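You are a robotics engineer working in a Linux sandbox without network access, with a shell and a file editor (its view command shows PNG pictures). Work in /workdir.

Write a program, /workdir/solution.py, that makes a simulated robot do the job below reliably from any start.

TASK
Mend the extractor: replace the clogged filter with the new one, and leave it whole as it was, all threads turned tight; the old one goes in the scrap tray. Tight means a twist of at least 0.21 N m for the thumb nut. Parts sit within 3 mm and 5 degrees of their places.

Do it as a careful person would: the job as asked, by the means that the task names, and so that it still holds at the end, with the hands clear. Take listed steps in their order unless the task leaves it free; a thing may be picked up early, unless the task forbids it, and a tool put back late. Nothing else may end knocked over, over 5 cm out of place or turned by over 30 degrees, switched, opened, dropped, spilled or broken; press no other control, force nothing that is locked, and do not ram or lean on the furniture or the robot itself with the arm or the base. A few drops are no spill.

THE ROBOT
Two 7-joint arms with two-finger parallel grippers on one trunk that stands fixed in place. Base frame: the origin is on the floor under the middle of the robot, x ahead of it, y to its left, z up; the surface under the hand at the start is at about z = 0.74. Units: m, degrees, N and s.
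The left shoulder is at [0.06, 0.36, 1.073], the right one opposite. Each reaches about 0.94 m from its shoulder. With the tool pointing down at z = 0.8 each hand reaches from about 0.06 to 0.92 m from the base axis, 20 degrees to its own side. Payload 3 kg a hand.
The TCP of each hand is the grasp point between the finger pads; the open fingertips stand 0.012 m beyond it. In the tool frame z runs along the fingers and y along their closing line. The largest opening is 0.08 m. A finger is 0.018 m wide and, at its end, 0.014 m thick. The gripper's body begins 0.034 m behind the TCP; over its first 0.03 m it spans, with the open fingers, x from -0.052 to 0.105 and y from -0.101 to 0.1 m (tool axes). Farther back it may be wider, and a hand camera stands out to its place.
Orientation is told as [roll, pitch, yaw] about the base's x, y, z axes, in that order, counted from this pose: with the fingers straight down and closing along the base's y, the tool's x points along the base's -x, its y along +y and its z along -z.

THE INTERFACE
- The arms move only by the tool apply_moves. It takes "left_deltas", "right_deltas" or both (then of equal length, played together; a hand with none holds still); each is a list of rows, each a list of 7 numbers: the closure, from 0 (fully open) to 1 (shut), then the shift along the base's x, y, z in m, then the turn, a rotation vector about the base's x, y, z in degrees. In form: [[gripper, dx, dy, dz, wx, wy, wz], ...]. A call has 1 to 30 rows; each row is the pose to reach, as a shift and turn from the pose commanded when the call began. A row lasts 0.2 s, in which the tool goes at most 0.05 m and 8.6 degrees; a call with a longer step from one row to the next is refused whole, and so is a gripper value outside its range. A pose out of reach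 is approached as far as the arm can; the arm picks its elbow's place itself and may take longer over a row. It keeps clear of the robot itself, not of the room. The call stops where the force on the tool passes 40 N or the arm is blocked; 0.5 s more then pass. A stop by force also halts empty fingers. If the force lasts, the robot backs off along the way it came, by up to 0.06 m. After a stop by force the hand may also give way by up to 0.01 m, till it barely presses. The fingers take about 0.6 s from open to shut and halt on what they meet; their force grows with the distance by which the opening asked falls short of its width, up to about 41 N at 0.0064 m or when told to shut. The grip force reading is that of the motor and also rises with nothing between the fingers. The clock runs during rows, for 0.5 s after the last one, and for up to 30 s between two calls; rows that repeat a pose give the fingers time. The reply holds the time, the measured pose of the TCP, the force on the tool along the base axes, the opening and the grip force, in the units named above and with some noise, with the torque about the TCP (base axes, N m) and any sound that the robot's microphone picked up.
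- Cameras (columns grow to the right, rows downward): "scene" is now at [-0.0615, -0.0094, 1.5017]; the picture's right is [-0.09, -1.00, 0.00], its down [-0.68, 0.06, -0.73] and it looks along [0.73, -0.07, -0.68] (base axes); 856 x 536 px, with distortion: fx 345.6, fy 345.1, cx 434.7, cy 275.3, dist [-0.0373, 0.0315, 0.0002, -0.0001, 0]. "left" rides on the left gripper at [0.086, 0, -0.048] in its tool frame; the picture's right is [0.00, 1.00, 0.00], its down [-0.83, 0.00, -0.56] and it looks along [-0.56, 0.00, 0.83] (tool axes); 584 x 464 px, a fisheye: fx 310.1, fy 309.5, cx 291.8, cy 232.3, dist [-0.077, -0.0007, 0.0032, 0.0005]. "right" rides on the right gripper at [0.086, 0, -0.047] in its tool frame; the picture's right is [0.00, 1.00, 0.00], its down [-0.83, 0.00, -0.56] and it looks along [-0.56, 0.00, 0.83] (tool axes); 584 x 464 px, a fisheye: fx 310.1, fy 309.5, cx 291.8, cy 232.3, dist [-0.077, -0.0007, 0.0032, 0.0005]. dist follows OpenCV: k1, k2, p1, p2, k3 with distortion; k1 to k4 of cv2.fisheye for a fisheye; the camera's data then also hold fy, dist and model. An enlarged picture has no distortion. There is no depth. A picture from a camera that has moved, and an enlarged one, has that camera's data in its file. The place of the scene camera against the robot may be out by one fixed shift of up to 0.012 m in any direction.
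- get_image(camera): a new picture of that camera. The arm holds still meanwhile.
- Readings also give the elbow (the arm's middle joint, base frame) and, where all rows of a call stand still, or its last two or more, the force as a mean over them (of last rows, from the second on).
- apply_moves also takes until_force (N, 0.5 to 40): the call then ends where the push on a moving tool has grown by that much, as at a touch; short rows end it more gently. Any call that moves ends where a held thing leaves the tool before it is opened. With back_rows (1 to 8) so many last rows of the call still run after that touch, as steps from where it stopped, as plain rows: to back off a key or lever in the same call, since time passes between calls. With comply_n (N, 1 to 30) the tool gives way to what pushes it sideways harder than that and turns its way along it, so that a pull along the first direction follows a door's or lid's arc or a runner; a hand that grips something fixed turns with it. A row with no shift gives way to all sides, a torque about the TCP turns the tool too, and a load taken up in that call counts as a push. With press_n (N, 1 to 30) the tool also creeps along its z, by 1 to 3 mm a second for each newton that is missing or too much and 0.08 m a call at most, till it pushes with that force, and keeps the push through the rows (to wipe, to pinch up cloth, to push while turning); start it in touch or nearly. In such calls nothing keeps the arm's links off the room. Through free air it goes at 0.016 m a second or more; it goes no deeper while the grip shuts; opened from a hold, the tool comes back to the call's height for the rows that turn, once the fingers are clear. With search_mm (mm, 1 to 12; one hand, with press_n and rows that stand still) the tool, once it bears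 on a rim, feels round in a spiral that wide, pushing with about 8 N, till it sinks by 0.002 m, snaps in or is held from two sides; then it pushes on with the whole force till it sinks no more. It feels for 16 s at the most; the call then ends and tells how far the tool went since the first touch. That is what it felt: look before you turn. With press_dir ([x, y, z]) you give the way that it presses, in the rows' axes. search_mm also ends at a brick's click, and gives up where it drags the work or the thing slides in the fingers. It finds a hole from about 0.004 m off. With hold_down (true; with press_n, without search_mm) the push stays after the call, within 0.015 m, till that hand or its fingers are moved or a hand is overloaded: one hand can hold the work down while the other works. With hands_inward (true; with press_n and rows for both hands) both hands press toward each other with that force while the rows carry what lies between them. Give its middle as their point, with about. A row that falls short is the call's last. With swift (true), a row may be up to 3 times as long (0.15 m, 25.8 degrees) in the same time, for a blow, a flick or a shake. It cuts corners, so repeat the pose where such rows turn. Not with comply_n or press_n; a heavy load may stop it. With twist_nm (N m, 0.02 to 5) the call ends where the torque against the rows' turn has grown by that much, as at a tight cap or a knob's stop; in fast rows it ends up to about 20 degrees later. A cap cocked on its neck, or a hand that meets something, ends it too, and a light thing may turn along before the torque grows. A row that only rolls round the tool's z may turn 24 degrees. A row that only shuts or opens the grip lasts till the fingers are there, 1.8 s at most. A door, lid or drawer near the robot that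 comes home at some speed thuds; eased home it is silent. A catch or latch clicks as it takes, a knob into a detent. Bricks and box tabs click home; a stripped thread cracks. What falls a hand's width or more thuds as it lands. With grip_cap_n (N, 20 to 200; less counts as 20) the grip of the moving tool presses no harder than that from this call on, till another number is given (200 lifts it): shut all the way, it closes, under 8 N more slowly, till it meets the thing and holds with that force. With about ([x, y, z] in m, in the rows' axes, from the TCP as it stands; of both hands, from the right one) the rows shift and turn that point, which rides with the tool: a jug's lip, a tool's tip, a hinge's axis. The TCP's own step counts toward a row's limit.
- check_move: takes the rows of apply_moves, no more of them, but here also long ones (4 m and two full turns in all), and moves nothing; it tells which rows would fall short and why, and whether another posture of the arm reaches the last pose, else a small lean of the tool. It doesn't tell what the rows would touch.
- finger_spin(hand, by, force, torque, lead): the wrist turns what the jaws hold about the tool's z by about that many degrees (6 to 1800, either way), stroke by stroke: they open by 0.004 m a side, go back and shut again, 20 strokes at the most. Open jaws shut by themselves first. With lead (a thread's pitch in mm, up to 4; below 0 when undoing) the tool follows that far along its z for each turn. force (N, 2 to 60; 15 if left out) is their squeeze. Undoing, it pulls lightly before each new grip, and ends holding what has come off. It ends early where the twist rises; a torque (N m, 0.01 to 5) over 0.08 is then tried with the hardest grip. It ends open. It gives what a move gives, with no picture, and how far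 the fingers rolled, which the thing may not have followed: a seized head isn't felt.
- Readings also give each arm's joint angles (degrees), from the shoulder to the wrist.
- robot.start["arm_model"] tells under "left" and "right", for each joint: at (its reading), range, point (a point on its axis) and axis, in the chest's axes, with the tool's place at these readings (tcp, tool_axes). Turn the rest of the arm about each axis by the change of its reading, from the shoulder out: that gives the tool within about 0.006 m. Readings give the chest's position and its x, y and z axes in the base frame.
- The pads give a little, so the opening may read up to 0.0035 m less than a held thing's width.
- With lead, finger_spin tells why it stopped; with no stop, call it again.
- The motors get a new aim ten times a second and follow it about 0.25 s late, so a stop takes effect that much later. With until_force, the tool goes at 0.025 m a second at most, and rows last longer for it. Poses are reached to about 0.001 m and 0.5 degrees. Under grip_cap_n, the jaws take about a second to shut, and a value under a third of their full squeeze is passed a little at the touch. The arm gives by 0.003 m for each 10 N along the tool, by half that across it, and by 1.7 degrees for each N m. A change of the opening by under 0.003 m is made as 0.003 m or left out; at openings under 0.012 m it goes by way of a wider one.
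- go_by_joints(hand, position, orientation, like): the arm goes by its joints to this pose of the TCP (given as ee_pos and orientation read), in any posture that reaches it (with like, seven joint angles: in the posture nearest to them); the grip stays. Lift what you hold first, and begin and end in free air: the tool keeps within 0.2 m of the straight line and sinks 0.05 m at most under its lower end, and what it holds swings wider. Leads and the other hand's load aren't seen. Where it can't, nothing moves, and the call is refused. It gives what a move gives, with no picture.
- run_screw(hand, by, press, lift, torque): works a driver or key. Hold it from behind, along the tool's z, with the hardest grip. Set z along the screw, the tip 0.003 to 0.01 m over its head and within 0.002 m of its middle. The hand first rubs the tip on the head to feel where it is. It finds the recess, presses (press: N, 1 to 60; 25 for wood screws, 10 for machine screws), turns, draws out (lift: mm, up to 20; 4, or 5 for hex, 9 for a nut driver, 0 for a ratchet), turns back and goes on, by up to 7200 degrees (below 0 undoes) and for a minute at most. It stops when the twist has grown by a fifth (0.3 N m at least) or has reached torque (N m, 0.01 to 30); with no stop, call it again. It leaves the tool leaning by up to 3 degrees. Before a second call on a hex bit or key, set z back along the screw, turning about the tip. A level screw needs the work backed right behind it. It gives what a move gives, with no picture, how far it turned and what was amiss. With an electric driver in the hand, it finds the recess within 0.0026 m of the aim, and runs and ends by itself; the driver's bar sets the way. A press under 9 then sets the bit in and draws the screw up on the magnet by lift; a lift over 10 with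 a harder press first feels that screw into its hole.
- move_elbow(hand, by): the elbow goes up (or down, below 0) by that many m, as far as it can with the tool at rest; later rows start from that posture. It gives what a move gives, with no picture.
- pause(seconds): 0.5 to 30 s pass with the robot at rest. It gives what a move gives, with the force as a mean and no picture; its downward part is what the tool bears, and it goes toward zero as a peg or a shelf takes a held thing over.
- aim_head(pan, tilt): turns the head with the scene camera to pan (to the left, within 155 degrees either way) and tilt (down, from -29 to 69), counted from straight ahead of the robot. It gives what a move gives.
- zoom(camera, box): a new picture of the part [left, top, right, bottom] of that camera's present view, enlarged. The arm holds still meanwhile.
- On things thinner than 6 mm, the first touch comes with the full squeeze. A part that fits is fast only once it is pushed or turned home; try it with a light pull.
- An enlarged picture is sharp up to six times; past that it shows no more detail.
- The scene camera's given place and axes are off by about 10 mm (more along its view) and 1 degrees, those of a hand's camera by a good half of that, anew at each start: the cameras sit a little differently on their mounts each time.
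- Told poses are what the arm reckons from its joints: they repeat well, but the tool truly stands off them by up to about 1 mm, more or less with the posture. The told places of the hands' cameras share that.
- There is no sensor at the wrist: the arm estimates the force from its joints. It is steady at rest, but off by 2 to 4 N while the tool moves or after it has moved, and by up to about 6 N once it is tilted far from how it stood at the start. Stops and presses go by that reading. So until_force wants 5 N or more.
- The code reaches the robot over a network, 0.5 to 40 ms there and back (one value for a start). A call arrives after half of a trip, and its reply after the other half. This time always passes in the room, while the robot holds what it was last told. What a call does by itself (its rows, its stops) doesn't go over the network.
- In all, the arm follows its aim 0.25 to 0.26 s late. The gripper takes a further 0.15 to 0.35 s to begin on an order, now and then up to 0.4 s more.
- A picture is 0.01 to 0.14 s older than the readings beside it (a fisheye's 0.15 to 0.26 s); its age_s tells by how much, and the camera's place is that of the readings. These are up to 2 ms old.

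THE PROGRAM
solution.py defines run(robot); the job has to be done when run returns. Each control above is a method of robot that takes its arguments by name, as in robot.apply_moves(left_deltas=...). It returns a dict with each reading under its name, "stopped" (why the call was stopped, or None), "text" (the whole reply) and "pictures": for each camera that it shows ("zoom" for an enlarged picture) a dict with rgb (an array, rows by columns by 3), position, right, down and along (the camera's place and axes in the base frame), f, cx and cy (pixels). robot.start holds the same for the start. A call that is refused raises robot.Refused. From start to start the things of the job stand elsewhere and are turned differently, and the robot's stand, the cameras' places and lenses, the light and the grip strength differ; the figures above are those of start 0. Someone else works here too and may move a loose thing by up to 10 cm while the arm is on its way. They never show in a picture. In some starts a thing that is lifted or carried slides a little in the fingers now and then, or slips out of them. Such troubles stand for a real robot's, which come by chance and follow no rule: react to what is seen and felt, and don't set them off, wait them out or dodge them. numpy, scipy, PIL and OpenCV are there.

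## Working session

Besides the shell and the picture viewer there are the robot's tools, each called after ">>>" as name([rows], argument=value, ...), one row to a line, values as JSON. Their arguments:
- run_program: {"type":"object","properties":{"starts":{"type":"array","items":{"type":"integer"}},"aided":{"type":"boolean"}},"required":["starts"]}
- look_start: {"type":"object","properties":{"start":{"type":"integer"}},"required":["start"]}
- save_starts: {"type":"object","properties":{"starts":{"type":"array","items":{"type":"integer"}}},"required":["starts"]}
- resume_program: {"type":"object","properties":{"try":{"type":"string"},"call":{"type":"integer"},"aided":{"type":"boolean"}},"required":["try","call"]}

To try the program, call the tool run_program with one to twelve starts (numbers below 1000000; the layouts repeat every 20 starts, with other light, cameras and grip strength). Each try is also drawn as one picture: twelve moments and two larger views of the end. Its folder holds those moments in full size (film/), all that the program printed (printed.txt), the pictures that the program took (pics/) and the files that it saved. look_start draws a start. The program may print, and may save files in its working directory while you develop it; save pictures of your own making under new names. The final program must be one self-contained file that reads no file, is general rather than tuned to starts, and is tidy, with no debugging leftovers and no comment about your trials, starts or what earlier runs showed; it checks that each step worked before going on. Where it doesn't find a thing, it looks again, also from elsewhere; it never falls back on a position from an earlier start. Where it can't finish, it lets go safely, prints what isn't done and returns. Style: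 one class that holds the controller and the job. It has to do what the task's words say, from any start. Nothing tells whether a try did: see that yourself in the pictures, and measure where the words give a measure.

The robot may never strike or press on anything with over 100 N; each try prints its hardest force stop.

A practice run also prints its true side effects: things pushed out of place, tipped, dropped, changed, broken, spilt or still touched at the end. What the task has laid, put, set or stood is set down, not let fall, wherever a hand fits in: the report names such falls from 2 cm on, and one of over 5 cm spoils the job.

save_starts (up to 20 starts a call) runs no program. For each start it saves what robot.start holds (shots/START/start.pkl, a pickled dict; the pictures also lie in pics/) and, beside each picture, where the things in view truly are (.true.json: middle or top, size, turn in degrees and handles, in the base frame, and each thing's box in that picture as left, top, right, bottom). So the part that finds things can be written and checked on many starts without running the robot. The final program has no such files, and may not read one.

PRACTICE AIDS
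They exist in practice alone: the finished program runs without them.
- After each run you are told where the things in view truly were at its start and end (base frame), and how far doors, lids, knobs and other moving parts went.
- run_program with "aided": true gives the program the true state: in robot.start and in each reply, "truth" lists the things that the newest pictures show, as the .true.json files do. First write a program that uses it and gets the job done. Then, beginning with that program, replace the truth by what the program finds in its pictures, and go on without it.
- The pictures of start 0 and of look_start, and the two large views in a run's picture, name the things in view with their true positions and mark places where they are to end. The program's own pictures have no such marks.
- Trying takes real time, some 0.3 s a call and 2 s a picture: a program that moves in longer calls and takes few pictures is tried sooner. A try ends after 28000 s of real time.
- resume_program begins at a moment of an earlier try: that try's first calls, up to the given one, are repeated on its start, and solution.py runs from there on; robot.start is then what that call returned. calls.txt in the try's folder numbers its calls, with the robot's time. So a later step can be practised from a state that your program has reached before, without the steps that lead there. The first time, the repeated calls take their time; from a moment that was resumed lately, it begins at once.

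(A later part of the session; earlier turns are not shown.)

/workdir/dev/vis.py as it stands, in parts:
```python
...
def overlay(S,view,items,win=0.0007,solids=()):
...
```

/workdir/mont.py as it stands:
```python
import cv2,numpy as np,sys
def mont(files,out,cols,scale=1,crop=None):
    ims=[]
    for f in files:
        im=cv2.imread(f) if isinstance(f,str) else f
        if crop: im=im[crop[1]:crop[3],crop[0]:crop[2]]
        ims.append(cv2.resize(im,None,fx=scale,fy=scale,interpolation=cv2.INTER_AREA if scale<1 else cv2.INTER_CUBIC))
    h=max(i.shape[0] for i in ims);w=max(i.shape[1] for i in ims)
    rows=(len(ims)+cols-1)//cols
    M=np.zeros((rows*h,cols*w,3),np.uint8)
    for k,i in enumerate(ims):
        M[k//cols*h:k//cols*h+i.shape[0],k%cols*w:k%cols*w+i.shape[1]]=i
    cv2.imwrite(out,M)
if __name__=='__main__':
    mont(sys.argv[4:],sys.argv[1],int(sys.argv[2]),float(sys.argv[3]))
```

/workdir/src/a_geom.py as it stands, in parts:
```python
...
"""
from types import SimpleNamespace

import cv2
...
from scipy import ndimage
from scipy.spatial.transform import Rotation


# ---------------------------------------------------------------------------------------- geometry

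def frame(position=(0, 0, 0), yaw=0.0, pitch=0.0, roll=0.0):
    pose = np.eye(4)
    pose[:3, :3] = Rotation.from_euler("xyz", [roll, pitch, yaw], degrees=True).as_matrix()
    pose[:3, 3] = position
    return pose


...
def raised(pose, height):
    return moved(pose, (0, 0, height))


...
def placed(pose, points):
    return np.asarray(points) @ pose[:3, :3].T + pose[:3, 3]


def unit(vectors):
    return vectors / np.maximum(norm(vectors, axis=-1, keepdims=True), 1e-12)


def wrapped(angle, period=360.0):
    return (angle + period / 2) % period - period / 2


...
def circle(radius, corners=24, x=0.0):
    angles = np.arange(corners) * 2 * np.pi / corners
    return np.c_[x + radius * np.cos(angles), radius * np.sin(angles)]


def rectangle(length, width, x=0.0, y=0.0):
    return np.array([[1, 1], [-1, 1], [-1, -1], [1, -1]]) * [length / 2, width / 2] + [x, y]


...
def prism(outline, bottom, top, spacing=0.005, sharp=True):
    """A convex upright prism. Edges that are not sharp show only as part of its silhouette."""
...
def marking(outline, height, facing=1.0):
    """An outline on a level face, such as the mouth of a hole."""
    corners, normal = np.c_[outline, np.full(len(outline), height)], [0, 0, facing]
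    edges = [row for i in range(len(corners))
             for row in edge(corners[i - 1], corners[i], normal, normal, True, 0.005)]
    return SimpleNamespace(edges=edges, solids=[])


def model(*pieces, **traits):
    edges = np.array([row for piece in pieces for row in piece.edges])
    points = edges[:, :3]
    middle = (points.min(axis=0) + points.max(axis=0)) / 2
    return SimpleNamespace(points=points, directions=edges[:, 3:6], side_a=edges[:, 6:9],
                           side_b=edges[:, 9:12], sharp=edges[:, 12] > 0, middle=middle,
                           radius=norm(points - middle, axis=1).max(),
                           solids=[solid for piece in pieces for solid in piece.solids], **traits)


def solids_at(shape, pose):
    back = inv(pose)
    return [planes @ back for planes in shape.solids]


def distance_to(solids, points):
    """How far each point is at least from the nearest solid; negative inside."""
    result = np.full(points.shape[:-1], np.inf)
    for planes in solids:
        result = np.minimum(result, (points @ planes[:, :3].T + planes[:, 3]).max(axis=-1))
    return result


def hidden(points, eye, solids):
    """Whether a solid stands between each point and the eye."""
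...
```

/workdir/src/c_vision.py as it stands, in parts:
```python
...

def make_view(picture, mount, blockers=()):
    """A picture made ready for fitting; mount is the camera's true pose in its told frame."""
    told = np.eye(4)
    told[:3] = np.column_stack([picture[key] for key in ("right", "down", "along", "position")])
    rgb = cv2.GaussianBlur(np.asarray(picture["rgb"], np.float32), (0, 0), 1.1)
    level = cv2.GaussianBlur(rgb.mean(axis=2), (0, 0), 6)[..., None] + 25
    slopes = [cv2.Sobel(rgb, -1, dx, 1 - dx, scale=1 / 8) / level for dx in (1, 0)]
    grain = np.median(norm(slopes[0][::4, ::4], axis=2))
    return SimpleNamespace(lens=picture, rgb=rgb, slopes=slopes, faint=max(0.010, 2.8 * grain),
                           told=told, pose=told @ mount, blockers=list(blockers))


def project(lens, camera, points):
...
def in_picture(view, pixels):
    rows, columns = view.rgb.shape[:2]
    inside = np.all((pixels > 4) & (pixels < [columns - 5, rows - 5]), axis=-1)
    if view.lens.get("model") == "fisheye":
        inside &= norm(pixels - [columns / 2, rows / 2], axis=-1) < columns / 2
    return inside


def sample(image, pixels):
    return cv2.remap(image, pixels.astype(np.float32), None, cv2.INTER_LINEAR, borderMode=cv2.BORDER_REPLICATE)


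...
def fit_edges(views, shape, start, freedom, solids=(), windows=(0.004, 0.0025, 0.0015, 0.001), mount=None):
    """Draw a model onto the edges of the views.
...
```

>>> run_program(starts=[0], aided=true)

```text
start 0: the program ran to its end; ended at 81 s after 44 calls; force stops 0; side effects: none; picture: runs/014_start0/film.png
truly, at the start (base frame, m): fume extractor middle [0.768, 0.025, 0.802], turned -118.0 degrees; new filter middle [0.684, 0.224, 0.775], turned 39.0 degrees; filter cover middle [0.768, 0.025, 0.86], turned -118.0 degrees; thumb nut middle [0.794, 0.073, 0.861], turned -118.0 degrees; thumb nut middle [0.742, -0.024, 0.861], turned -118.0 degrees; clogged filter middle [0.768, 0.025, 0.818], turned -118.0 degrees; scrap tray inside top [0.672, -0.216, 0.744], turned -77.0 degrees; scrap tray middle [0.672, -0.216, 0.755], turned -77.0 degrees; spares tray middle [0.708, 0.232, 0.744], turned -82.0 degrees
truly, at the end (base frame, m): fume extractor middle [0.768, 0.025, 0.802], turned -118.0 degrees; new filter middle [0.684, 0.224, 0.775], turned 39.0 degrees; filter cover middle [0.768, 0.025, 0.86], turned -118.0 degrees; thumb nut middle [0.794, 0.073, 0.861], turned -118.0 degrees; thumb nut middle [0.742, -0.024, 0.861], turned -118.0 degrees; clogged filter middle [0.768, 0.025, 0.818], turned -118.0 degrees; scrap tray inside top [0.672, -0.216, 0.744], turned -77.0 degrees; spares tray middle [0.708, 0.232, 0.744], turned -82.0 degrees; scrap tray middle [0.672, -0.216, 0.755], turned -77.0 degrees
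e': [0.16, 0.19, 0.009], 'yaw': -82.0, 'tilt': 0, 'foot_top_z': [0.74, 0.749]}], 'pictures': {}}
0 0.0126 [-0.  0. -1.] [0.3, -0.6, 1.9] [0.2, 0.21, 0.2] [14.3, 34.0, 12.3, 126.5, -18.8, 21.2, -137.0] stopped in row 25 (left hand): the force on the tool changed by as muc
40 0.0153 [ 0.64  0.   -0.77] [0.8, 2.2, -1.5] [-0.18, 0.04, -0.09] [92.2, 67.8, -61.0, 136.3, -35.0, -31.2, -77.5] stopped in row 24 (left hand): the force on the tool changed by as muc
50 0.0153 [ 0.76 -0.   -0.65] [0.8, 3.5, 0.1] [-0.34, 0.05, -0.3] [96.9, 72.8, -55.7, 140.0, -5.9, -33.1, -94.7] 
60 0.0226 [ 0.87 -0.   -0.5 ] [0.6, 4.1, 0.1] [-0.27, 0.11, -0.24] [107.3, 86.8, -58.6, 140.7, 1.3, -32.7, -84.2] stopped in row 21 (left hand): the force on the tool changed by as muc
70 0.0336 [ 0.94  0.   -0.34] [0.2, 4.5, 0.6] [-0.07, 0.12, -0.32] [115.0, 97.6, -57.0, 140.9, 15.3, -30.4, -83.3] stopped in row 18 (left hand): the force on the tool changed by as muc
85 0.06 [ 1.  -0.  -0.1] [0.4, 4.9, 0.1] [0.1, 0.09, -0.34] [113.3, 99.0, -47.2, 130.6, 68.2, -32.2, -128.1] 
-20 0.0149 [-0.34 -0.   -0.94] [0.8, -1.4, 1.6] [0.22, 0.3, 0.12] [15.5, 38.2, 11.3, 113.6, 2.3, 46.6, -155.0] stopped in row 25 (left hand): the force on the tool changed by as muc
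-27 0.0152 [-0.46  0.   -0.89] [-0.3, -2.3, 3.2] [0.33, -0.06, 0.14] [12.8, 41.4, 13.4, 107.8, 3.2, 56.2, -156.7] stopped in row 25 (left hand): the force on the tool changed by as muc
-35 0.0154 [-0.58 -0.   -0.82] [0.2, -2.3, 2.2] [0.23, 0.09, 0.21] [10.8, 46.1, 15.0, 100.0, 3.7, 67.3, -157.0] stopped in row 23 (left hand): the force on the tool changed by as muc
-45 0.0326 [-0.7   0.   -0.71] [0.1, -3.2, 1.7] [0.33, -0.01, 0.07] [8.8, 50.1, 16.8, 91.7, 5.2, 80.6, -156.8] stopped in row 18 (left hand): the force on the tool changed by as muc
{'at': [12.99, -11.56, 5.33, 132.78, 1.24, 58.77, 17.45], 'range': [[-164.0, 164.0], [-99.0, 99.0], [-164.0, 164.0], [6.0, 174.0], [-164.0, 164.0], [-33.0, 179.0], [-209.0, 119.0]], 'point': [[0.06, 0.36, 0.0], [0.06, 0.36, 0.0], [-0.0017, 0.3742, 0.3096], [0.075, 0.3487, 0.3261], [0.4282, 0.235, 0.1973], [0.4282, 0.235, 0.1973], [0.512, 0.2085, 0.0902]], 'axis': [[0.0, 0.0, -1.0], [0.2249, 0.9744, 0.0], [0.1953, -0.0451, -0.9797], [0.3125, 0.9497, 0.0186], [-0.815, 0.258, 0.5189], [0.3018, 0.9534, 0.0], [0.0006, -0.0002, 1.0]], 'slides': [False, False, False, False, False, False, False], 'tcp': [0.512, 0.2085, -0.0098], 'tool_axes': [[-1.0, 0.002, 0.0006], [0.002, 1.0, 0.0002], [-0.0006, 0.0002, -1.0]]}
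```

```bash
cd /workdir && head -5 runs/014_start0/printed.txt | sed "s/'truth.*//" | cut -c1-700; python3 mont.py pics/m1.png 2 0.8 $(ls runs/014_start0/pics/*.png | grep -v 000_)
```

```text
{'stopped': None, 'text': 'every row is in reach', 'every row is in reach': '', 
{'stopped': None, 'text': 'left hand would fall short: row 2 (row 2: the arm is stretched; short by 0.165 m and 0.0 degrees; no clear posture reaches the last pose from here)', 'left hand would fall short': 'row 2 (row 2: the arm is stretched; short by 0.165 m and 0.0 degrees; no clear posture reaches the last pose from here)', 
{'stopped': None, 'text': 'every row is in reach', 'every row is in reach': '', 
{'stopped': None, 'text': 'every row is in reach', 'every row is in reach': '', 
{'stopped': None, 'text': 'left hand would fall short: row 1 (row 1: the arm would meet the other arm; short by 0.072 m and 0.0 degrees; no clear posture reaches the last pose from here; it does with the tool turned by [-30.0, 0.0, 0.0] degrees about the base axes)', 'left hand would fall short': 'row 1 (row 1: the arm would meet the other arm; short by 0.072 m and 0.0 degrees; no clear posture reaches the last pose from here; it does with the tool turned by [-30.0, 0.0, 0.0] degrees about the base axes)', 
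```

View /workdir/pics/m1.png

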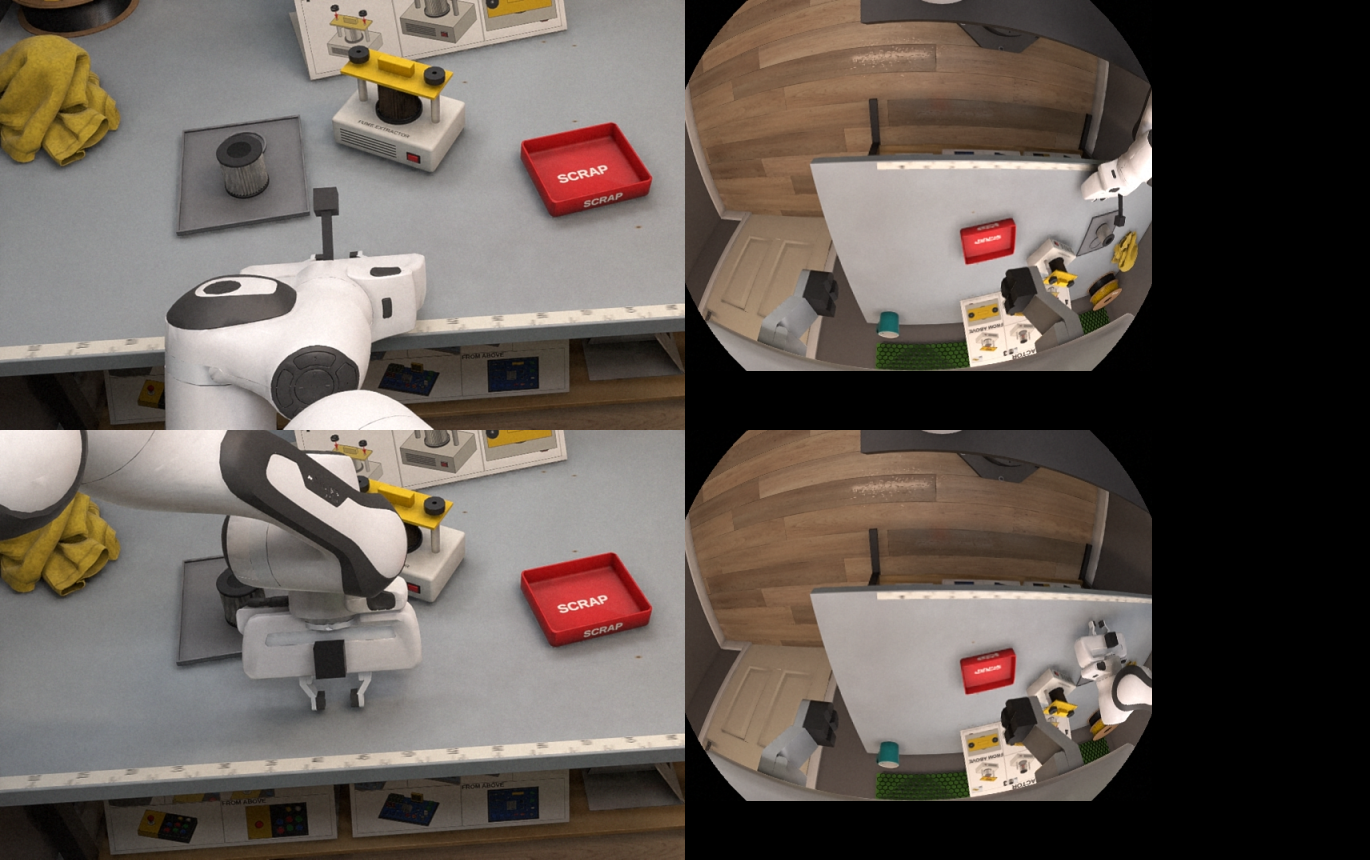

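```bash
cd /workdir && cat dev/dims.py | head -40; python3 - <<'EOF'
import pickle,glob,numpy as np,cv2
for f in sorted(glob.glob('runs/006*/log.pkl')):
    L=pickle.load(open(f,'rb'))
    P=[p for r in L for k,p in r['pictures'].items()]
    out=[]
    for i in (1,3,8):
        im=P[i]['rgb']; hsv=cv2.cvtColor(im.astype(np.float32)/255,cv2.COLOR_RGB2HSV)
        y=(abs(hsv[...,0]-48)<20)&(hsv[...,1]>0.6)&(hsv[...,2]>0.25); r=(abs((hsv[...,0]+180)%360-180)<15)&(hsv[...,1]>0.6)&(hsv[...,2]>0.2)
        out.append((np.median(im.reshape(-1,3),0).astype(int).tolist(),int(np.percentile(im.max(2),2)),np.median(hsv[y],0).round(2).tolist() if y.sum()>99 else None,np.median(hsv[r],0).round(2).tolist() if r.sum()>99 and i==1 else None))
    print(f[14:17],' '.join(str(x) if not isinstance(x,list) else '['+','.join('%.3g'%v for v in x)+']' for o in out for x in o if x is not None))
EOF
```

```text
import sys,pickle,glob; sys.path[:0]=['.','dev']
exec(open('src/a_geom.py').read()); exec(open('src/c_vision.py').read())
from mont import mont; from vis import overlay
MOUNT_PLAY=[.004,.004,.005,.6,.6,.6]
np.set_printoptions(precision=2,suppress=True,linewidth=200)
def cover(l=0.136,w=0.058,th=0.005,bl=0.048,bw=0.014,bh=0.023): return model(prism(rectangle(l,w),0,th),prism(rectangle(bl,bw),th,bh,sharp=False))
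def nut(r=0.014,k=0.005,hole=0.0032,top=0.015): return model(prism(circle(r,12),k,top,0.0025),prism(circle(0.006,12),0,k,0.0025),marking(circle(hole,12),top))
def cost(data,fn,p,win):
    sh=fn(**p); c=[]
    for views,T,sol in data:
        for v in views:
            m=match_edges(v,sh,T,win,sol)
            if m is None: continue
            e=np.abs(np.sum((project(v.lens,v.pose,placed(T,m.points))-m.targets)*m.across,axis=1)/m.scale)
            c+=list(np.where(m.found,np.minimum(e,win*0.7),win*0.7))
    return np.mean(c)
def tune(data,fn,p,free,rounds=((0.002,0.001),(0.0012,0.0004),(0.001,0.00015))):
    for win,st in rounds:
        data=[(v,fit_edges(v,fn(**p),T,free,sol).pose,sol) for v,T,sol in data]
        for k in p:
            c=[(cost(data,fn,{**p,k:p[k]+j*st},win),j) for j in(-2,-1,0,1,2)]
            p[k]+=min(c)[1]*st
    fits=[fit_edges(v,fn(**p),T,free,sol) for v,T,sol in data]
    print({k:round(v*1000,2) for k,v in p.items()},round(min(c)[0]*1000,3),np.array([f.support for f in fits]))
    return p,fits
if __name__=='__main__':
  CD=[];ND=[];FD=[];M={}
  for f in sorted(glob.glob('runs/006*/log.pkl')):
    L=pickle.load(open(f,'rb'))
    pics=[r['pictures']['zoom'] for r in L if r['tag']=='calib' and 'zoom' in r['pictures']]
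    t=[t for r in L for t in r.get('truth',[]) if t['name']=='filter cover'][0]
    T=frame([*t['centre'][:2],0.848],t['yaw'])
    views=[make_view(p,np.eye(4)) for p in pics]
    sol=sum([solids_at(nut(0.015),T@frame([s*0.055,0,0.005])) for s in(1,-1)],[])
    r=fit_edges(views,cover(),T,[.002,.002,.002,.01,.01,5],sol,(0.012,0.008,0.006,0.004,0.003),np.eye(4))
    r=fit_edges(views,cover(),r.pose,[.02,.02,.02,.01,.01,5],sol,(0.003,0.002,0.0015,0.001,0.001),r.mount)
    d=offset(T,r.pose); m=offset(np.eye(4),r.mount); M[f]=r.mount
    print(f[9:17],round(r.support,2),d[0]*1000,d[1][2].round(2),'mount',m[0]*1000,m[1], 'per view',*[offset(r.pose,fit_edges([v],cover(),r.pose,[.02,.02,.02,.01,.01,5],sol).pose)[0]*1000 for v in views])
    if len(CD)<4:
        CD.append((views,r.pose,sol)); ND+=[(views,r.pose@frame([s*0.055,0,0.005]),[]) for s in(1,-1)]
100 [129,128,120] 15 [45.2,0.76,0.54] [0.54,0.72,0.6] [153,152,135] 27 [45.5,0.72,0.81] [114,115,112] 30
101 [117,120,118] 15 [48,0.74,0.53] [358,0.7,0.57] [148,142,128] 31 [42.8,0.77,0.74] [94,90,89] 28
104 [115,104,86] 19 [43.1,0.77,0.54] [0.51,0.76,0.62] [148,138,124] 60 [41.3,0.8,0.75] [101,94,90] 30
106 [112,91,65] 18 [42.7,0.76,0.51] [1.25,0.78,0.63] [158,159,141] 29 [45.8,0.79,0.81] [111,113,110] 35
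107 [176,162,144] 31 [40.3,0.76,0.66] [2.03,0.78,0.75] [151,141,119] 30 [42.6,0.79,0.76] [98,91,83] 27
109 [112,101,90] 22 [44.3,0.75,0.53] [359,0.77,0.59] [153,144,132] 38 [41.9,0.8,0.78] [115,111,112] 30
111 [136,124,112] 21 [41.2,0.79,0.6] [1.22,0.75,0.65] [166,149,119] 37 [42.3,0.77,0.75] [122,115,109] 35
113 [123,124,120] 32 [44.8,0.76,0.52] [0.93,0.73,0.56] [161,153,139] 68 [42.5,0.79,0.82] [124,120,118] 34
114 [141,135,129] 24 [42.9,0.78,0.57] [0.85,0.74,0.63] [152,135,107] 34 [42,0.76,0.73] [117,111,107] 37
118 [118,110,103] 22 [43.3,0.75,0.54] [359,0.74,0.62] [170,157,134] 41 [41.3,0.75,0.82] [126,122,121] 33
```

```bash
cd /workdir && python3 - <<'EOF'
s=open('src/a_geom.py').read()
s=s.replace('''from types import SimpleNamespace
''','''from contextlib import suppress
from functools import lru_cache
from types import SimpleNamespace
''')
s=s.replace('''from scipy.spatial.transform import Rotation

''','''from scipy.spatial.transform import Rotation

TABLE = 0.74
TRAVEL = TABLE + 0.19   # at this height an empty hand passes over everything of the job
SIDES = {"left": 1, "right": -1}
SHOULDERS = {hand: np.array([0.06, 0.36 * side, 1.073]) for hand, side in SIDES.items()}
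WIDEST = 0.08           # the gripper's largest opening
MOUNT_PLAY = (0.005, 0.005, 0.006, 0.6, 0.6, 0.6)   # how far a hand's camera may sit off its told place

''')
s=s.replace('''    return SimpleNamespace(points=points, directions=edges[:, 3:6], side_a=edges[:, 6:9],
                           side_b=edges[:, 9:12], sharp=edges[:, 12] > 0, middle=middle,
                           radius=norm(points - middle, axis=1).max(),
''','''    return SimpleNamespace(points=points, directions=edges[:, 3:6], side_a=edges[:, 6:9],
                           side_b=edges[:, 9:12], sharp=edges[:, 12] > 0, middle=middle,
                           radius=norm(points - middle, axis=1).max(),
''')
open('src/a_geom.py','w').write(s)
s=open('src/c_vision.py').read()
s=s.replace('''def make_view(picture, mount, blockers=()):
    """A picture made ready for fitting; mount is the camera's true pose in its told frame."""
    told = np.eye(4)
    told[:3] = np.column_stack([picture[key] for key in ("right", "down", "along", "position")])
''','''def told_pose(picture):
    pose = np.eye(4)
    pose[:3] = np.column_stack([picture[key] for key in ("right", "down", "along", "position")])
    return pose


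def make_view(picture, mount, blockers=()):
    """A picture made ready for fitting; mount is the camera's true pose in its told frame."""
    told = told_pose(picture)
''')
open('src/c_vision.py','w').write(s.rstrip('\n')+'\n\n\n')
EOF
cat > src/b_parts.py <<'EOF'
# --------------------------------------------------------------------------------------- the parts

def tint(rgb, hue):
    """How clearly each pixel has a strong colour of this hue, from 0 to 1."""
    hues, saturation, value = cv2.split(cv2.cvtColor(rgb / 255, cv2.COLOR_RGB2HSV))
    return (np.clip(2.5 - abs(wrapped(hues - hue)) / 7, 0, 1) * np.clip((saturation - 0.4) / 0.25, 0, 1)
            * np.clip((value - 0.15) / 0.15, 0, 1))


def darkness(rgb):
    """How much darker each pixel is than the table, from 0 to 1."""
    value = rgb.max(axis=2) + 1
    return np.clip(np.log(np.percentile(value, 75) / value), 0, 1).astype(np.float32)


def twins(count, flip=None):
    """The turns about the z axis in so many steps; with flip, also upside down about that height."""
    spins = [frame(yaw=360 * i / count) for i in range(count)]
    return spins + ([] if flip is None else [frame((0, 0, 2 * flip), roll=180) @ spin for spin in spins])


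STUDS = {"first nut": -0.055, "second nut": 0.055}
KNOB, PLATE = circle(0.014, 12), rectangle(0.136, 0.058)

# hull and colour serve the coarse search; lookalikes are poses that it cannot tell apart.
# grips are the places for a grasp from above, and width is what the gripper then reads.
NUT = model(prism(KNOB, 0.005, 0.015, 0.0025), prism(circle(0.006, 16), 0, 0.005, 0.0025),
            marking(circle(0.0032, 12), 0.015), marking(circle(0.0032, 12), 0, -1),
            hull=model(prism(KNOB, 0.005, 0.015)), colour=darkness, lookalikes=twins(1, 0.01),
            grips=[spin @ frame((0, 0, 0.01), 15) for spin in twins(12)], width=0.0265)
COVER = model(prism(PLATE, 0, 0.005), prism(rectangle(0.047, 0.0135), 0.005, 0.023, 0.003, sharp=False),
              hull=model(prism(PLATE, 0, 0.005, 0.014)), colour=lambda rgb: tint(rgb, 45),
              lookalikes=twins(1, 0.0025), grips=[raised(spin, 0.0145) for spin in twins(2)], width=0.013)
FILTER = model(prism(circle(0.028, 36), 0, 0.002), prism(circle(0.028, 36), 0.058, 0.06),
               prism(circle(0.0269, 36), 0.002, 0.058, 0.003, sharp=False),
               marking(circle(0.0146), 0.06), marking(circle(0.0146), 0, -1),
               hull=model(prism(circle(0.028, 16), 0, 0.06, 0.013)), colour=darkness, lookalikes=twins(1),
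               grips=[twin @ frame((0, 0, 0.045)) for twin in twins(24, 0.03)], width=0.055)
BODY = model(prism(rectangle(0.151, 0.106), 0.001, 0.047, 0.015, sharp=False),
             prism(circle(0.0317, 36), 0.048, 0.0535),
             *[prism(circle(0.006, 16, x), 0.048, 0.108, 0.004) for x in STUDS.values()],
             *[prism(circle(0.003, 16, x), 0.108, 0.1225, 0.001, sharp=False) for x in STUDS.values()],
             hull=model(prism(circle(0.0317, 16), 0.048, 0.0535, 0.01)), colour=darkness,
             lookalikes=twins(36)[:18], grips=[])
TRAY = model(*[prism(rectangle(0.139, 0.0045, y=y), 0.001, 0.0295, 0.008) for y in (-0.0572, 0.0572)],
             *[prism(rectangle(0.0045, 0.119, x=x), 0.001, 0.0295, 0.008) for x in (-0.0672, 0.0672)],
             prism(rectangle(0.134, 0.114), 0, 0.004, 0.1),
             hull=model(prism(rectangle(0.139, 0.119), 0, 0.03, 0.02)), colour=lambda rgb: tint(rgb, 0),
             lookalikes=twins(4)[:2], grips=[])

SHAPES = {"extractor": BODY, "scrap tray": TRAY, "cover": COVER, "old filter": FILTER, "new filter": FILTER,
          **dict.fromkeys(STUDS, NUT)}


EOF
cat > src/d_search.py <<'EOF'
def outline_contrast(view, colours, hull, poses, margin):
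    """For each pose, how much more of the colour lies just inside the hull's outline than outside."""
    to_eye = np.einsum("nji,nj->ni", poses[:, :3, :3], view.pose[:3, 3] - poses[:, :3, 3])
    front_a, front_b = (to_eye @ side.T > np.sum(side * hull.points, axis=1) for side in (hull.side_a, hull.side_b))
    which, index = np.nonzero(front_a ^ front_b)
    outward = unit(np.cross(hull.directions[index], to_eye[which] - hull.points[index]))
    outward *= margin * np.sign(np.sum(outward * (hull.side_a + hull.side_b)[index], axis=1, keepdims=True))
    probes = hull.points[index] + np.array([-outward, outward])
    pixels = project(view.lens, view.pose, np.einsum("nij,knj->kni", poses[which, :3, :3], probes) + poses[which, :3, 3])
    shown = in_picture(view, pixels).all(axis=0)
    columns, rows = np.moveaxis(np.rint(pixels * shown[:, None]).astype(int), -1, 0)
    blur = 2 * round(0.8 * margin * view.lens["f"] / np.median(norm(to_eye, axis=1))) + 1
    inside, outside = cv2.blur(colours, (blur, blur))[rows, columns]
    return np.bincount(which, shown * (np.tanh(2.5 * (inside - outside)) + 0.3 * inside)) / np.bincount(which)


def seed_poses(view, colours, shape, rests, heights, rng, count=3000):
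    """Random poses that put the shape where the view has its colour."""
    lens, chances = view.lens, colours.ravel().astype(float) ** 2 + 1e-9
    rows, columns = np.unravel_index(rng.choice(len(chances), count, p=chances / chances.sum()), colours.shape)
    rays = np.c_[columns - lens["cx"], rows - lens["cy"], np.full(count, lens["f"])] @ view.pose[:3, :3].T
    angles = np.c_[rng.uniform(0, 360, count), rng.choice(rests, count), rng.uniform(0, 360, count)]
    poses = np.tile(np.eye(4), (count, 1, 1))
    poses[:, :3, :3] = Rotation.from_euler("zyz", angles, degrees=True).as_matrix()
    depth = (poses[:, 2, :3] @ (shape.hull.middle - shape.points[::5]).T).max(axis=1)
    rise = TABLE + depth + rng.choice(heights, count) - view.pose[2, 3]
    middles = view.pose[:3, 3] + rays * (rise / np.minimum(rays[:, 2], -1e-6))[:, None]
    poses[:, :3, 3] = middles - poses[:, :3, :3] @ shape.hull.middle
    return poses


def search(views, shape, allowed, rng, rests=(0,), heights=(0,), count=6):
    """The poses at which the shape's outline stands out most, best first.

    allowed tells where the shape's middle may be; rests are the tilts and heights the heights above the
    table to start from. With a choice of these, the climb changes them too.
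    """
    hull, maps = shape.hull, [shape.colour(view.rgb) for view in views]

    def middles(poses):
        return poses[:, :3, :3] @ hull.middle + poses[:, :3, 3]

    def scored(poses, margin):
        return sum(outline_contrast(view, colours, hull, poses, margin) for view, colours in zip(views, maps))

    def best(poses, scores, keep, alike):
        chosen, places = [], middles(poses)
        for i in np.argsort(-scores):
            if len(chosen) < keep and np.sum(norm(places[chosen] - places[i], axis=1) < 0.6 * hull.radius) < alike:
                chosen.append(i)
        return poses[chosen]

    poses = np.concatenate([seed_poses(view, colours, shape, rests, heights, rng) for view, colours in zip(views, maps)])
    poses = poses[allowed(middles(poses))]
    if not len(poses):
        return []
    poses = best(poses, scored(poses, 0.25 * hull.radius), 40, 8)
    loose = np.array([1, 1, len(heights) > 1, len(rests) > 1, len(rests) > 1, 1])
    for size in (0.25, 0.2, 0.15, 0.15, 0.1, 0.1, 0.07, 0.07, 0.05, 0.05):
        trials = np.repeat(poses, 24, axis=0)
        steps = size * loose * rng.normal(size=(len(trials), 6)) * rng.uniform(0.1, 1, (len(trials), 1))
        steps[::24] = 0
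        places = middles(trials) + steps[:, :3] * hull.radius
        trials[:, :3, :3] = Rotation.from_rotvec(1.5 * steps[:, 3:]).as_matrix() @ trials[:, :3, :3]
        trials[:, :3, 3] = places - trials[:, :3, :3] @ hull.middle
        scores = scored(trials, max(size * hull.radius, 0.0015)).reshape(-1, 24)
        poses, scores = trials[24 * np.arange(len(poses)) + scores.argmax(axis=1)], scores.max(axis=1)
    kept = allowed(middles(poses))
    return list(best(poses[kept], scores[kept], count, 2))


def colour_share(views, shape, pose, solids):
    """How much of the shape's colour shows where it should."""
    points = placed(pose, shape.hull.middle + 0.7 * (shape.hull.points - shape.hull.middle))
    shares = [0.0]
    for view in views:
        pixels = project(view.lens, view.pose, points)
        shown = in_picture(view, pixels) & ~hidden(points, view.pose[:3, 3], solids + view.blockers)
        shares += list(sample(shape.colour(view.rgb), pixels[None])[0, shown])
    return np.mean(shares)


def bare_table(view, spots, cell):
    """For a grid of spots on the table, how far the bare table top reaches all around each."""
    pixels = project(view.lens, view.pose, spots)
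    shown = in_picture(view, pixels)
    shade = np.log(cv2.medianBlur(sample(view.rgb, pixels), 3) + 10)
    plain = shown & (cv2.morphologyEx(shade, cv2.MORPH_GRADIENT, np.ones((3, 3))).max(axis=2) < 0.12)
    patches = ndimage.label(plain)[0]
    largest = patches == np.argmax(np.bincount(patches.ravel(), plain.ravel()))
    change = shade - np.median(shade[largest], axis=0)
    bare = largest & (np.ptp(change, axis=2) < 0.2) & (abs(change.mean(axis=2)) < 0.5)
    specks = ndimage.label(~bare)[0]
    bare |= np.bincount(specks.ravel())[specks] * cell ** 2 < 0.02 ** 2
    return ndimage.distance_transform_edt(np.pad(bare, 1))[1:-1, 1:-1] * cell


EOF
cat > dev/lib.py <<'EOF'
import sys,pickle,glob,time; sys.path[:0]=['/workdir','/workdir/dev']
for _f in sorted(glob.glob('/workdir/src/*.py')): exec(compile(open(_f).read(),_f,'exec'))
from mont import mont; from vis import overlay
np.set_printoptions(precision=3,suppress=True,linewidth=200)
def ov(view,items,solids=(),win=0.0007): return overlay(globals(),view,items,win,solids)
EOF
cat > dev/t1.py <<'EOF'
from lib import *
rng=np.random.default_rng(0); ims=[]
for f in sorted(glob.glob('runs/006*/log.pkl')):
    L=pickle.load(open(f,'rb')); P=[p for r in L for k,p in r['pictures'].items()]
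    T={}
    for r in L:
        for t in r.get('truth',[]):
            if 'centre' in t: T.setdefault(t['name'],t)
    v=make_view(P[1],np.eye(4)); sol=[]; items=[]
    for name,shape,h in (('filter cover',COVER,0.108),('scrap tray',TRAY,0),('new filter',FILTER,0.005)):
        t0=time.time()
        al=lambda p:(p[:,0]>0.33)&(p[:,0]<0.95)&(abs(p[:,1])<0.6)&(distance_to(sol,p)>0.004)&~hidden(p,v.pose[:3,3],sol)
        c=search([v],shape,al,rng,heights=(h,)); t1=time.time()
        fits=[fit_edges([v],shape,p@l,[.01,.01,.01,.01,.01,5],sol,(0.006,0.004,0.003,0.003)) for p in c for l in (shape.lookalikes if shape is TRAY else [np.eye(4)])]
        for r in fits: r.colour=colour_share([v],shape,r.pose,sol); r.err=norm(r.pose[:2,3]-T[name]['centre'][:2])
        print(f[14:17],name[:5],'%.1f %.1f'%(t1-t0,time.time()-t1),' '.join('%s%.2f/%.2f'%('*' if r.err<0.035 else '',r.support,r.colour) for r in fits[:6]))
        b=max(fits,key=lambda r:r.support*min(r.colour,0.6)); items.append((shape,b.pose)); sol=sol+solids_at(shape,b.pose)
        if shape is COVER: sol+=solids_at(BODY,raised(b.pose,-0.108))+solids_at(FILTER,raised(b.pose,-0.06))
    X,Y=np.meshgrid(np.arange(0.25,1.05,0.005),np.arange(-0.6,0.6,0.005),indexing='ij'); G=np.dstack([X,Y,X*0+TABLE])
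    room=bare_table(v,G,0.005); im=ov(v,items)
    for p,r in zip(project(v.lens,v.pose,G[::3,::3]).reshape(-1,2),room[::3,::3].ravel()):
        if r>0: cv2.circle(im,tuple(map(int,p)),1,(255,0,0) if r>0.11 else (0,200,255),-1)
    ims.append(im[:430])
mont(ims[:9],'pics/m1.png',3,0.72)
EOF
python3 dev/t1.py
```

```text
100 filte 0.2 0.1 *0.74/0.83 *0.75/0.83 0.31/0.98 0.31/0.98 0.39/0.94 0.35/0.94
100 scrap 0.2 0.1 *0.59/0.98 *0.35/0.96 *0.59/0.98 *0.35/0.96
100 new f 0.1 0.2 *0.90/0.86 *0.90/0.86 0.31/0.85 0.32/0.85 0.37/0.97 0.37/0.97
101 filte 0.1 0.1 *0.59/0.79 *0.58/0.79 0.39/0.91 0.38/0.91 0.17/0.63 0.17/0.61
101 scrap 0.2 0.1 *0.63/0.98 *0.32/0.98 *0.58/0.98 *0.31/0.92
101 new f 0.1 0.2 0.93/0.82 0.91/0.82 0.38/0.91 0.39/0.91 0.31/0.99 0.29/0.99
104 filte 0.1 0.1 *0.85/0.82 *0.86/0.82 0.26/0.97 0.25/0.97 0.28/0.96 0.30/0.90
104 scrap 0.2 0.1 *0.67/0.98 *0.35/0.94 *0.68/0.98 *0.37/0.93
104 new f 0.1 0.2 *0.91/0.80 *0.91/0.81 0.33/0.81 0.31/0.81 0.38/0.95 0.38/0.95
106 filte 0.1 0.1 *0.84/0.81 *0.85/0.81 0.37/0.97 0.38/0.97 0.29/0.90 0.31/0.90
106 scrap 0.2 0.1 *0.63/0.96 *0.29/0.92 *0.62/0.96 *0.30/0.94
106 new f 0.1 0.2 *0.90/0.81 *0.89/0.81 0.33/0.78 0.32/0.78 0.38/0.92 0.35/0.92
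107 filte 0.2 0.1 *0.77/0.86 *0.78/0.86 0.30/0.75 0.22/0.78 0.39/0.98 0.40/0.98
107 scrap 0.2 0.1 *0.61/0.98 0.30/0.96 0.60/0.98 0.30/0.96
107 new f 0.1 0.2 *0.69/0.80 *0.70/0.80 0.50/0.78 0.52/0.78 0.32/0.60 0.34/0.60
109 filte 0.2 0.1 *0.79/0.79 *0.79/0.79 0.31/0.95 0.33/0.95 0.27/0.98 0.27/0.98
109 scrap 0.2 0.1 *0.64/0.97 *0.32/0.96 *0.63/0.97 *0.32/0.96
109 new f 0.1 0.2 *0.85/0.80 *0.84/0.80 0.31/0.54 0.14/0.87 0.19/0.81 0.20/0.83
111 filte 0.1 0.0 0.64/0.85 0.63/0.86 0.33/0.74 0.33/0.73
111 scrap 0.2 0.1 *0.64/0.98 *0.28/0.95 *0.64/0.98 *0.28/0.96
111 new f 0.1 0.2 *0.83/0.80 *0.82/0.80 0.33/0.86 0.32/0.86 0.44/0.96 0.44/0.96
113 filte 0.2 0.1 *0.85/0.85 *0.85/0.85 0.34/0.94 0.31/0.94 0.40/0.94 0.41/0.94
113 scrap 0.2 0.1 *0.63/0.98 *0.40/0.98 *0.63/0.98 *0.40/0.98
113 new f 0.1 0.2 *0.86/0.82 *0.84/0.82 *0.35/0.62 0.22/0.75 0.21/0.75 0.29/0.77
114 filte 0.1 0.1 *0.62/0.87 *0.61/0.87 0.41/0.95 0.33/0.93 0.43/0.92 0.28/0.98
114 scrap 0.2 0.1 0.60/0.98 0.36/0.94 0.55/0.98 0.37/0.94
114 new f 0.1 0.2 *0.87/0.80 *0.88/0.80 0.42/0.71 0.40/0.71 0.25/0.76 0.26/0.77
118 filte 0.2 0.1 *0.68/0.83 *0.68/0.83 0.35/0.95 0.35/0.95 0.29/0.94 0.33/0.95
118 scrap 0.2 0.1 *0.67/0.98 *0.32/0.95 *0.66/0.98 *0.32/0.95
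118 new f 0.1 0.2 *0.87/0.87 *0.85/0.87 0.27/0.87 0.29/0.88 0.28/0.96 0.30/0.97
```

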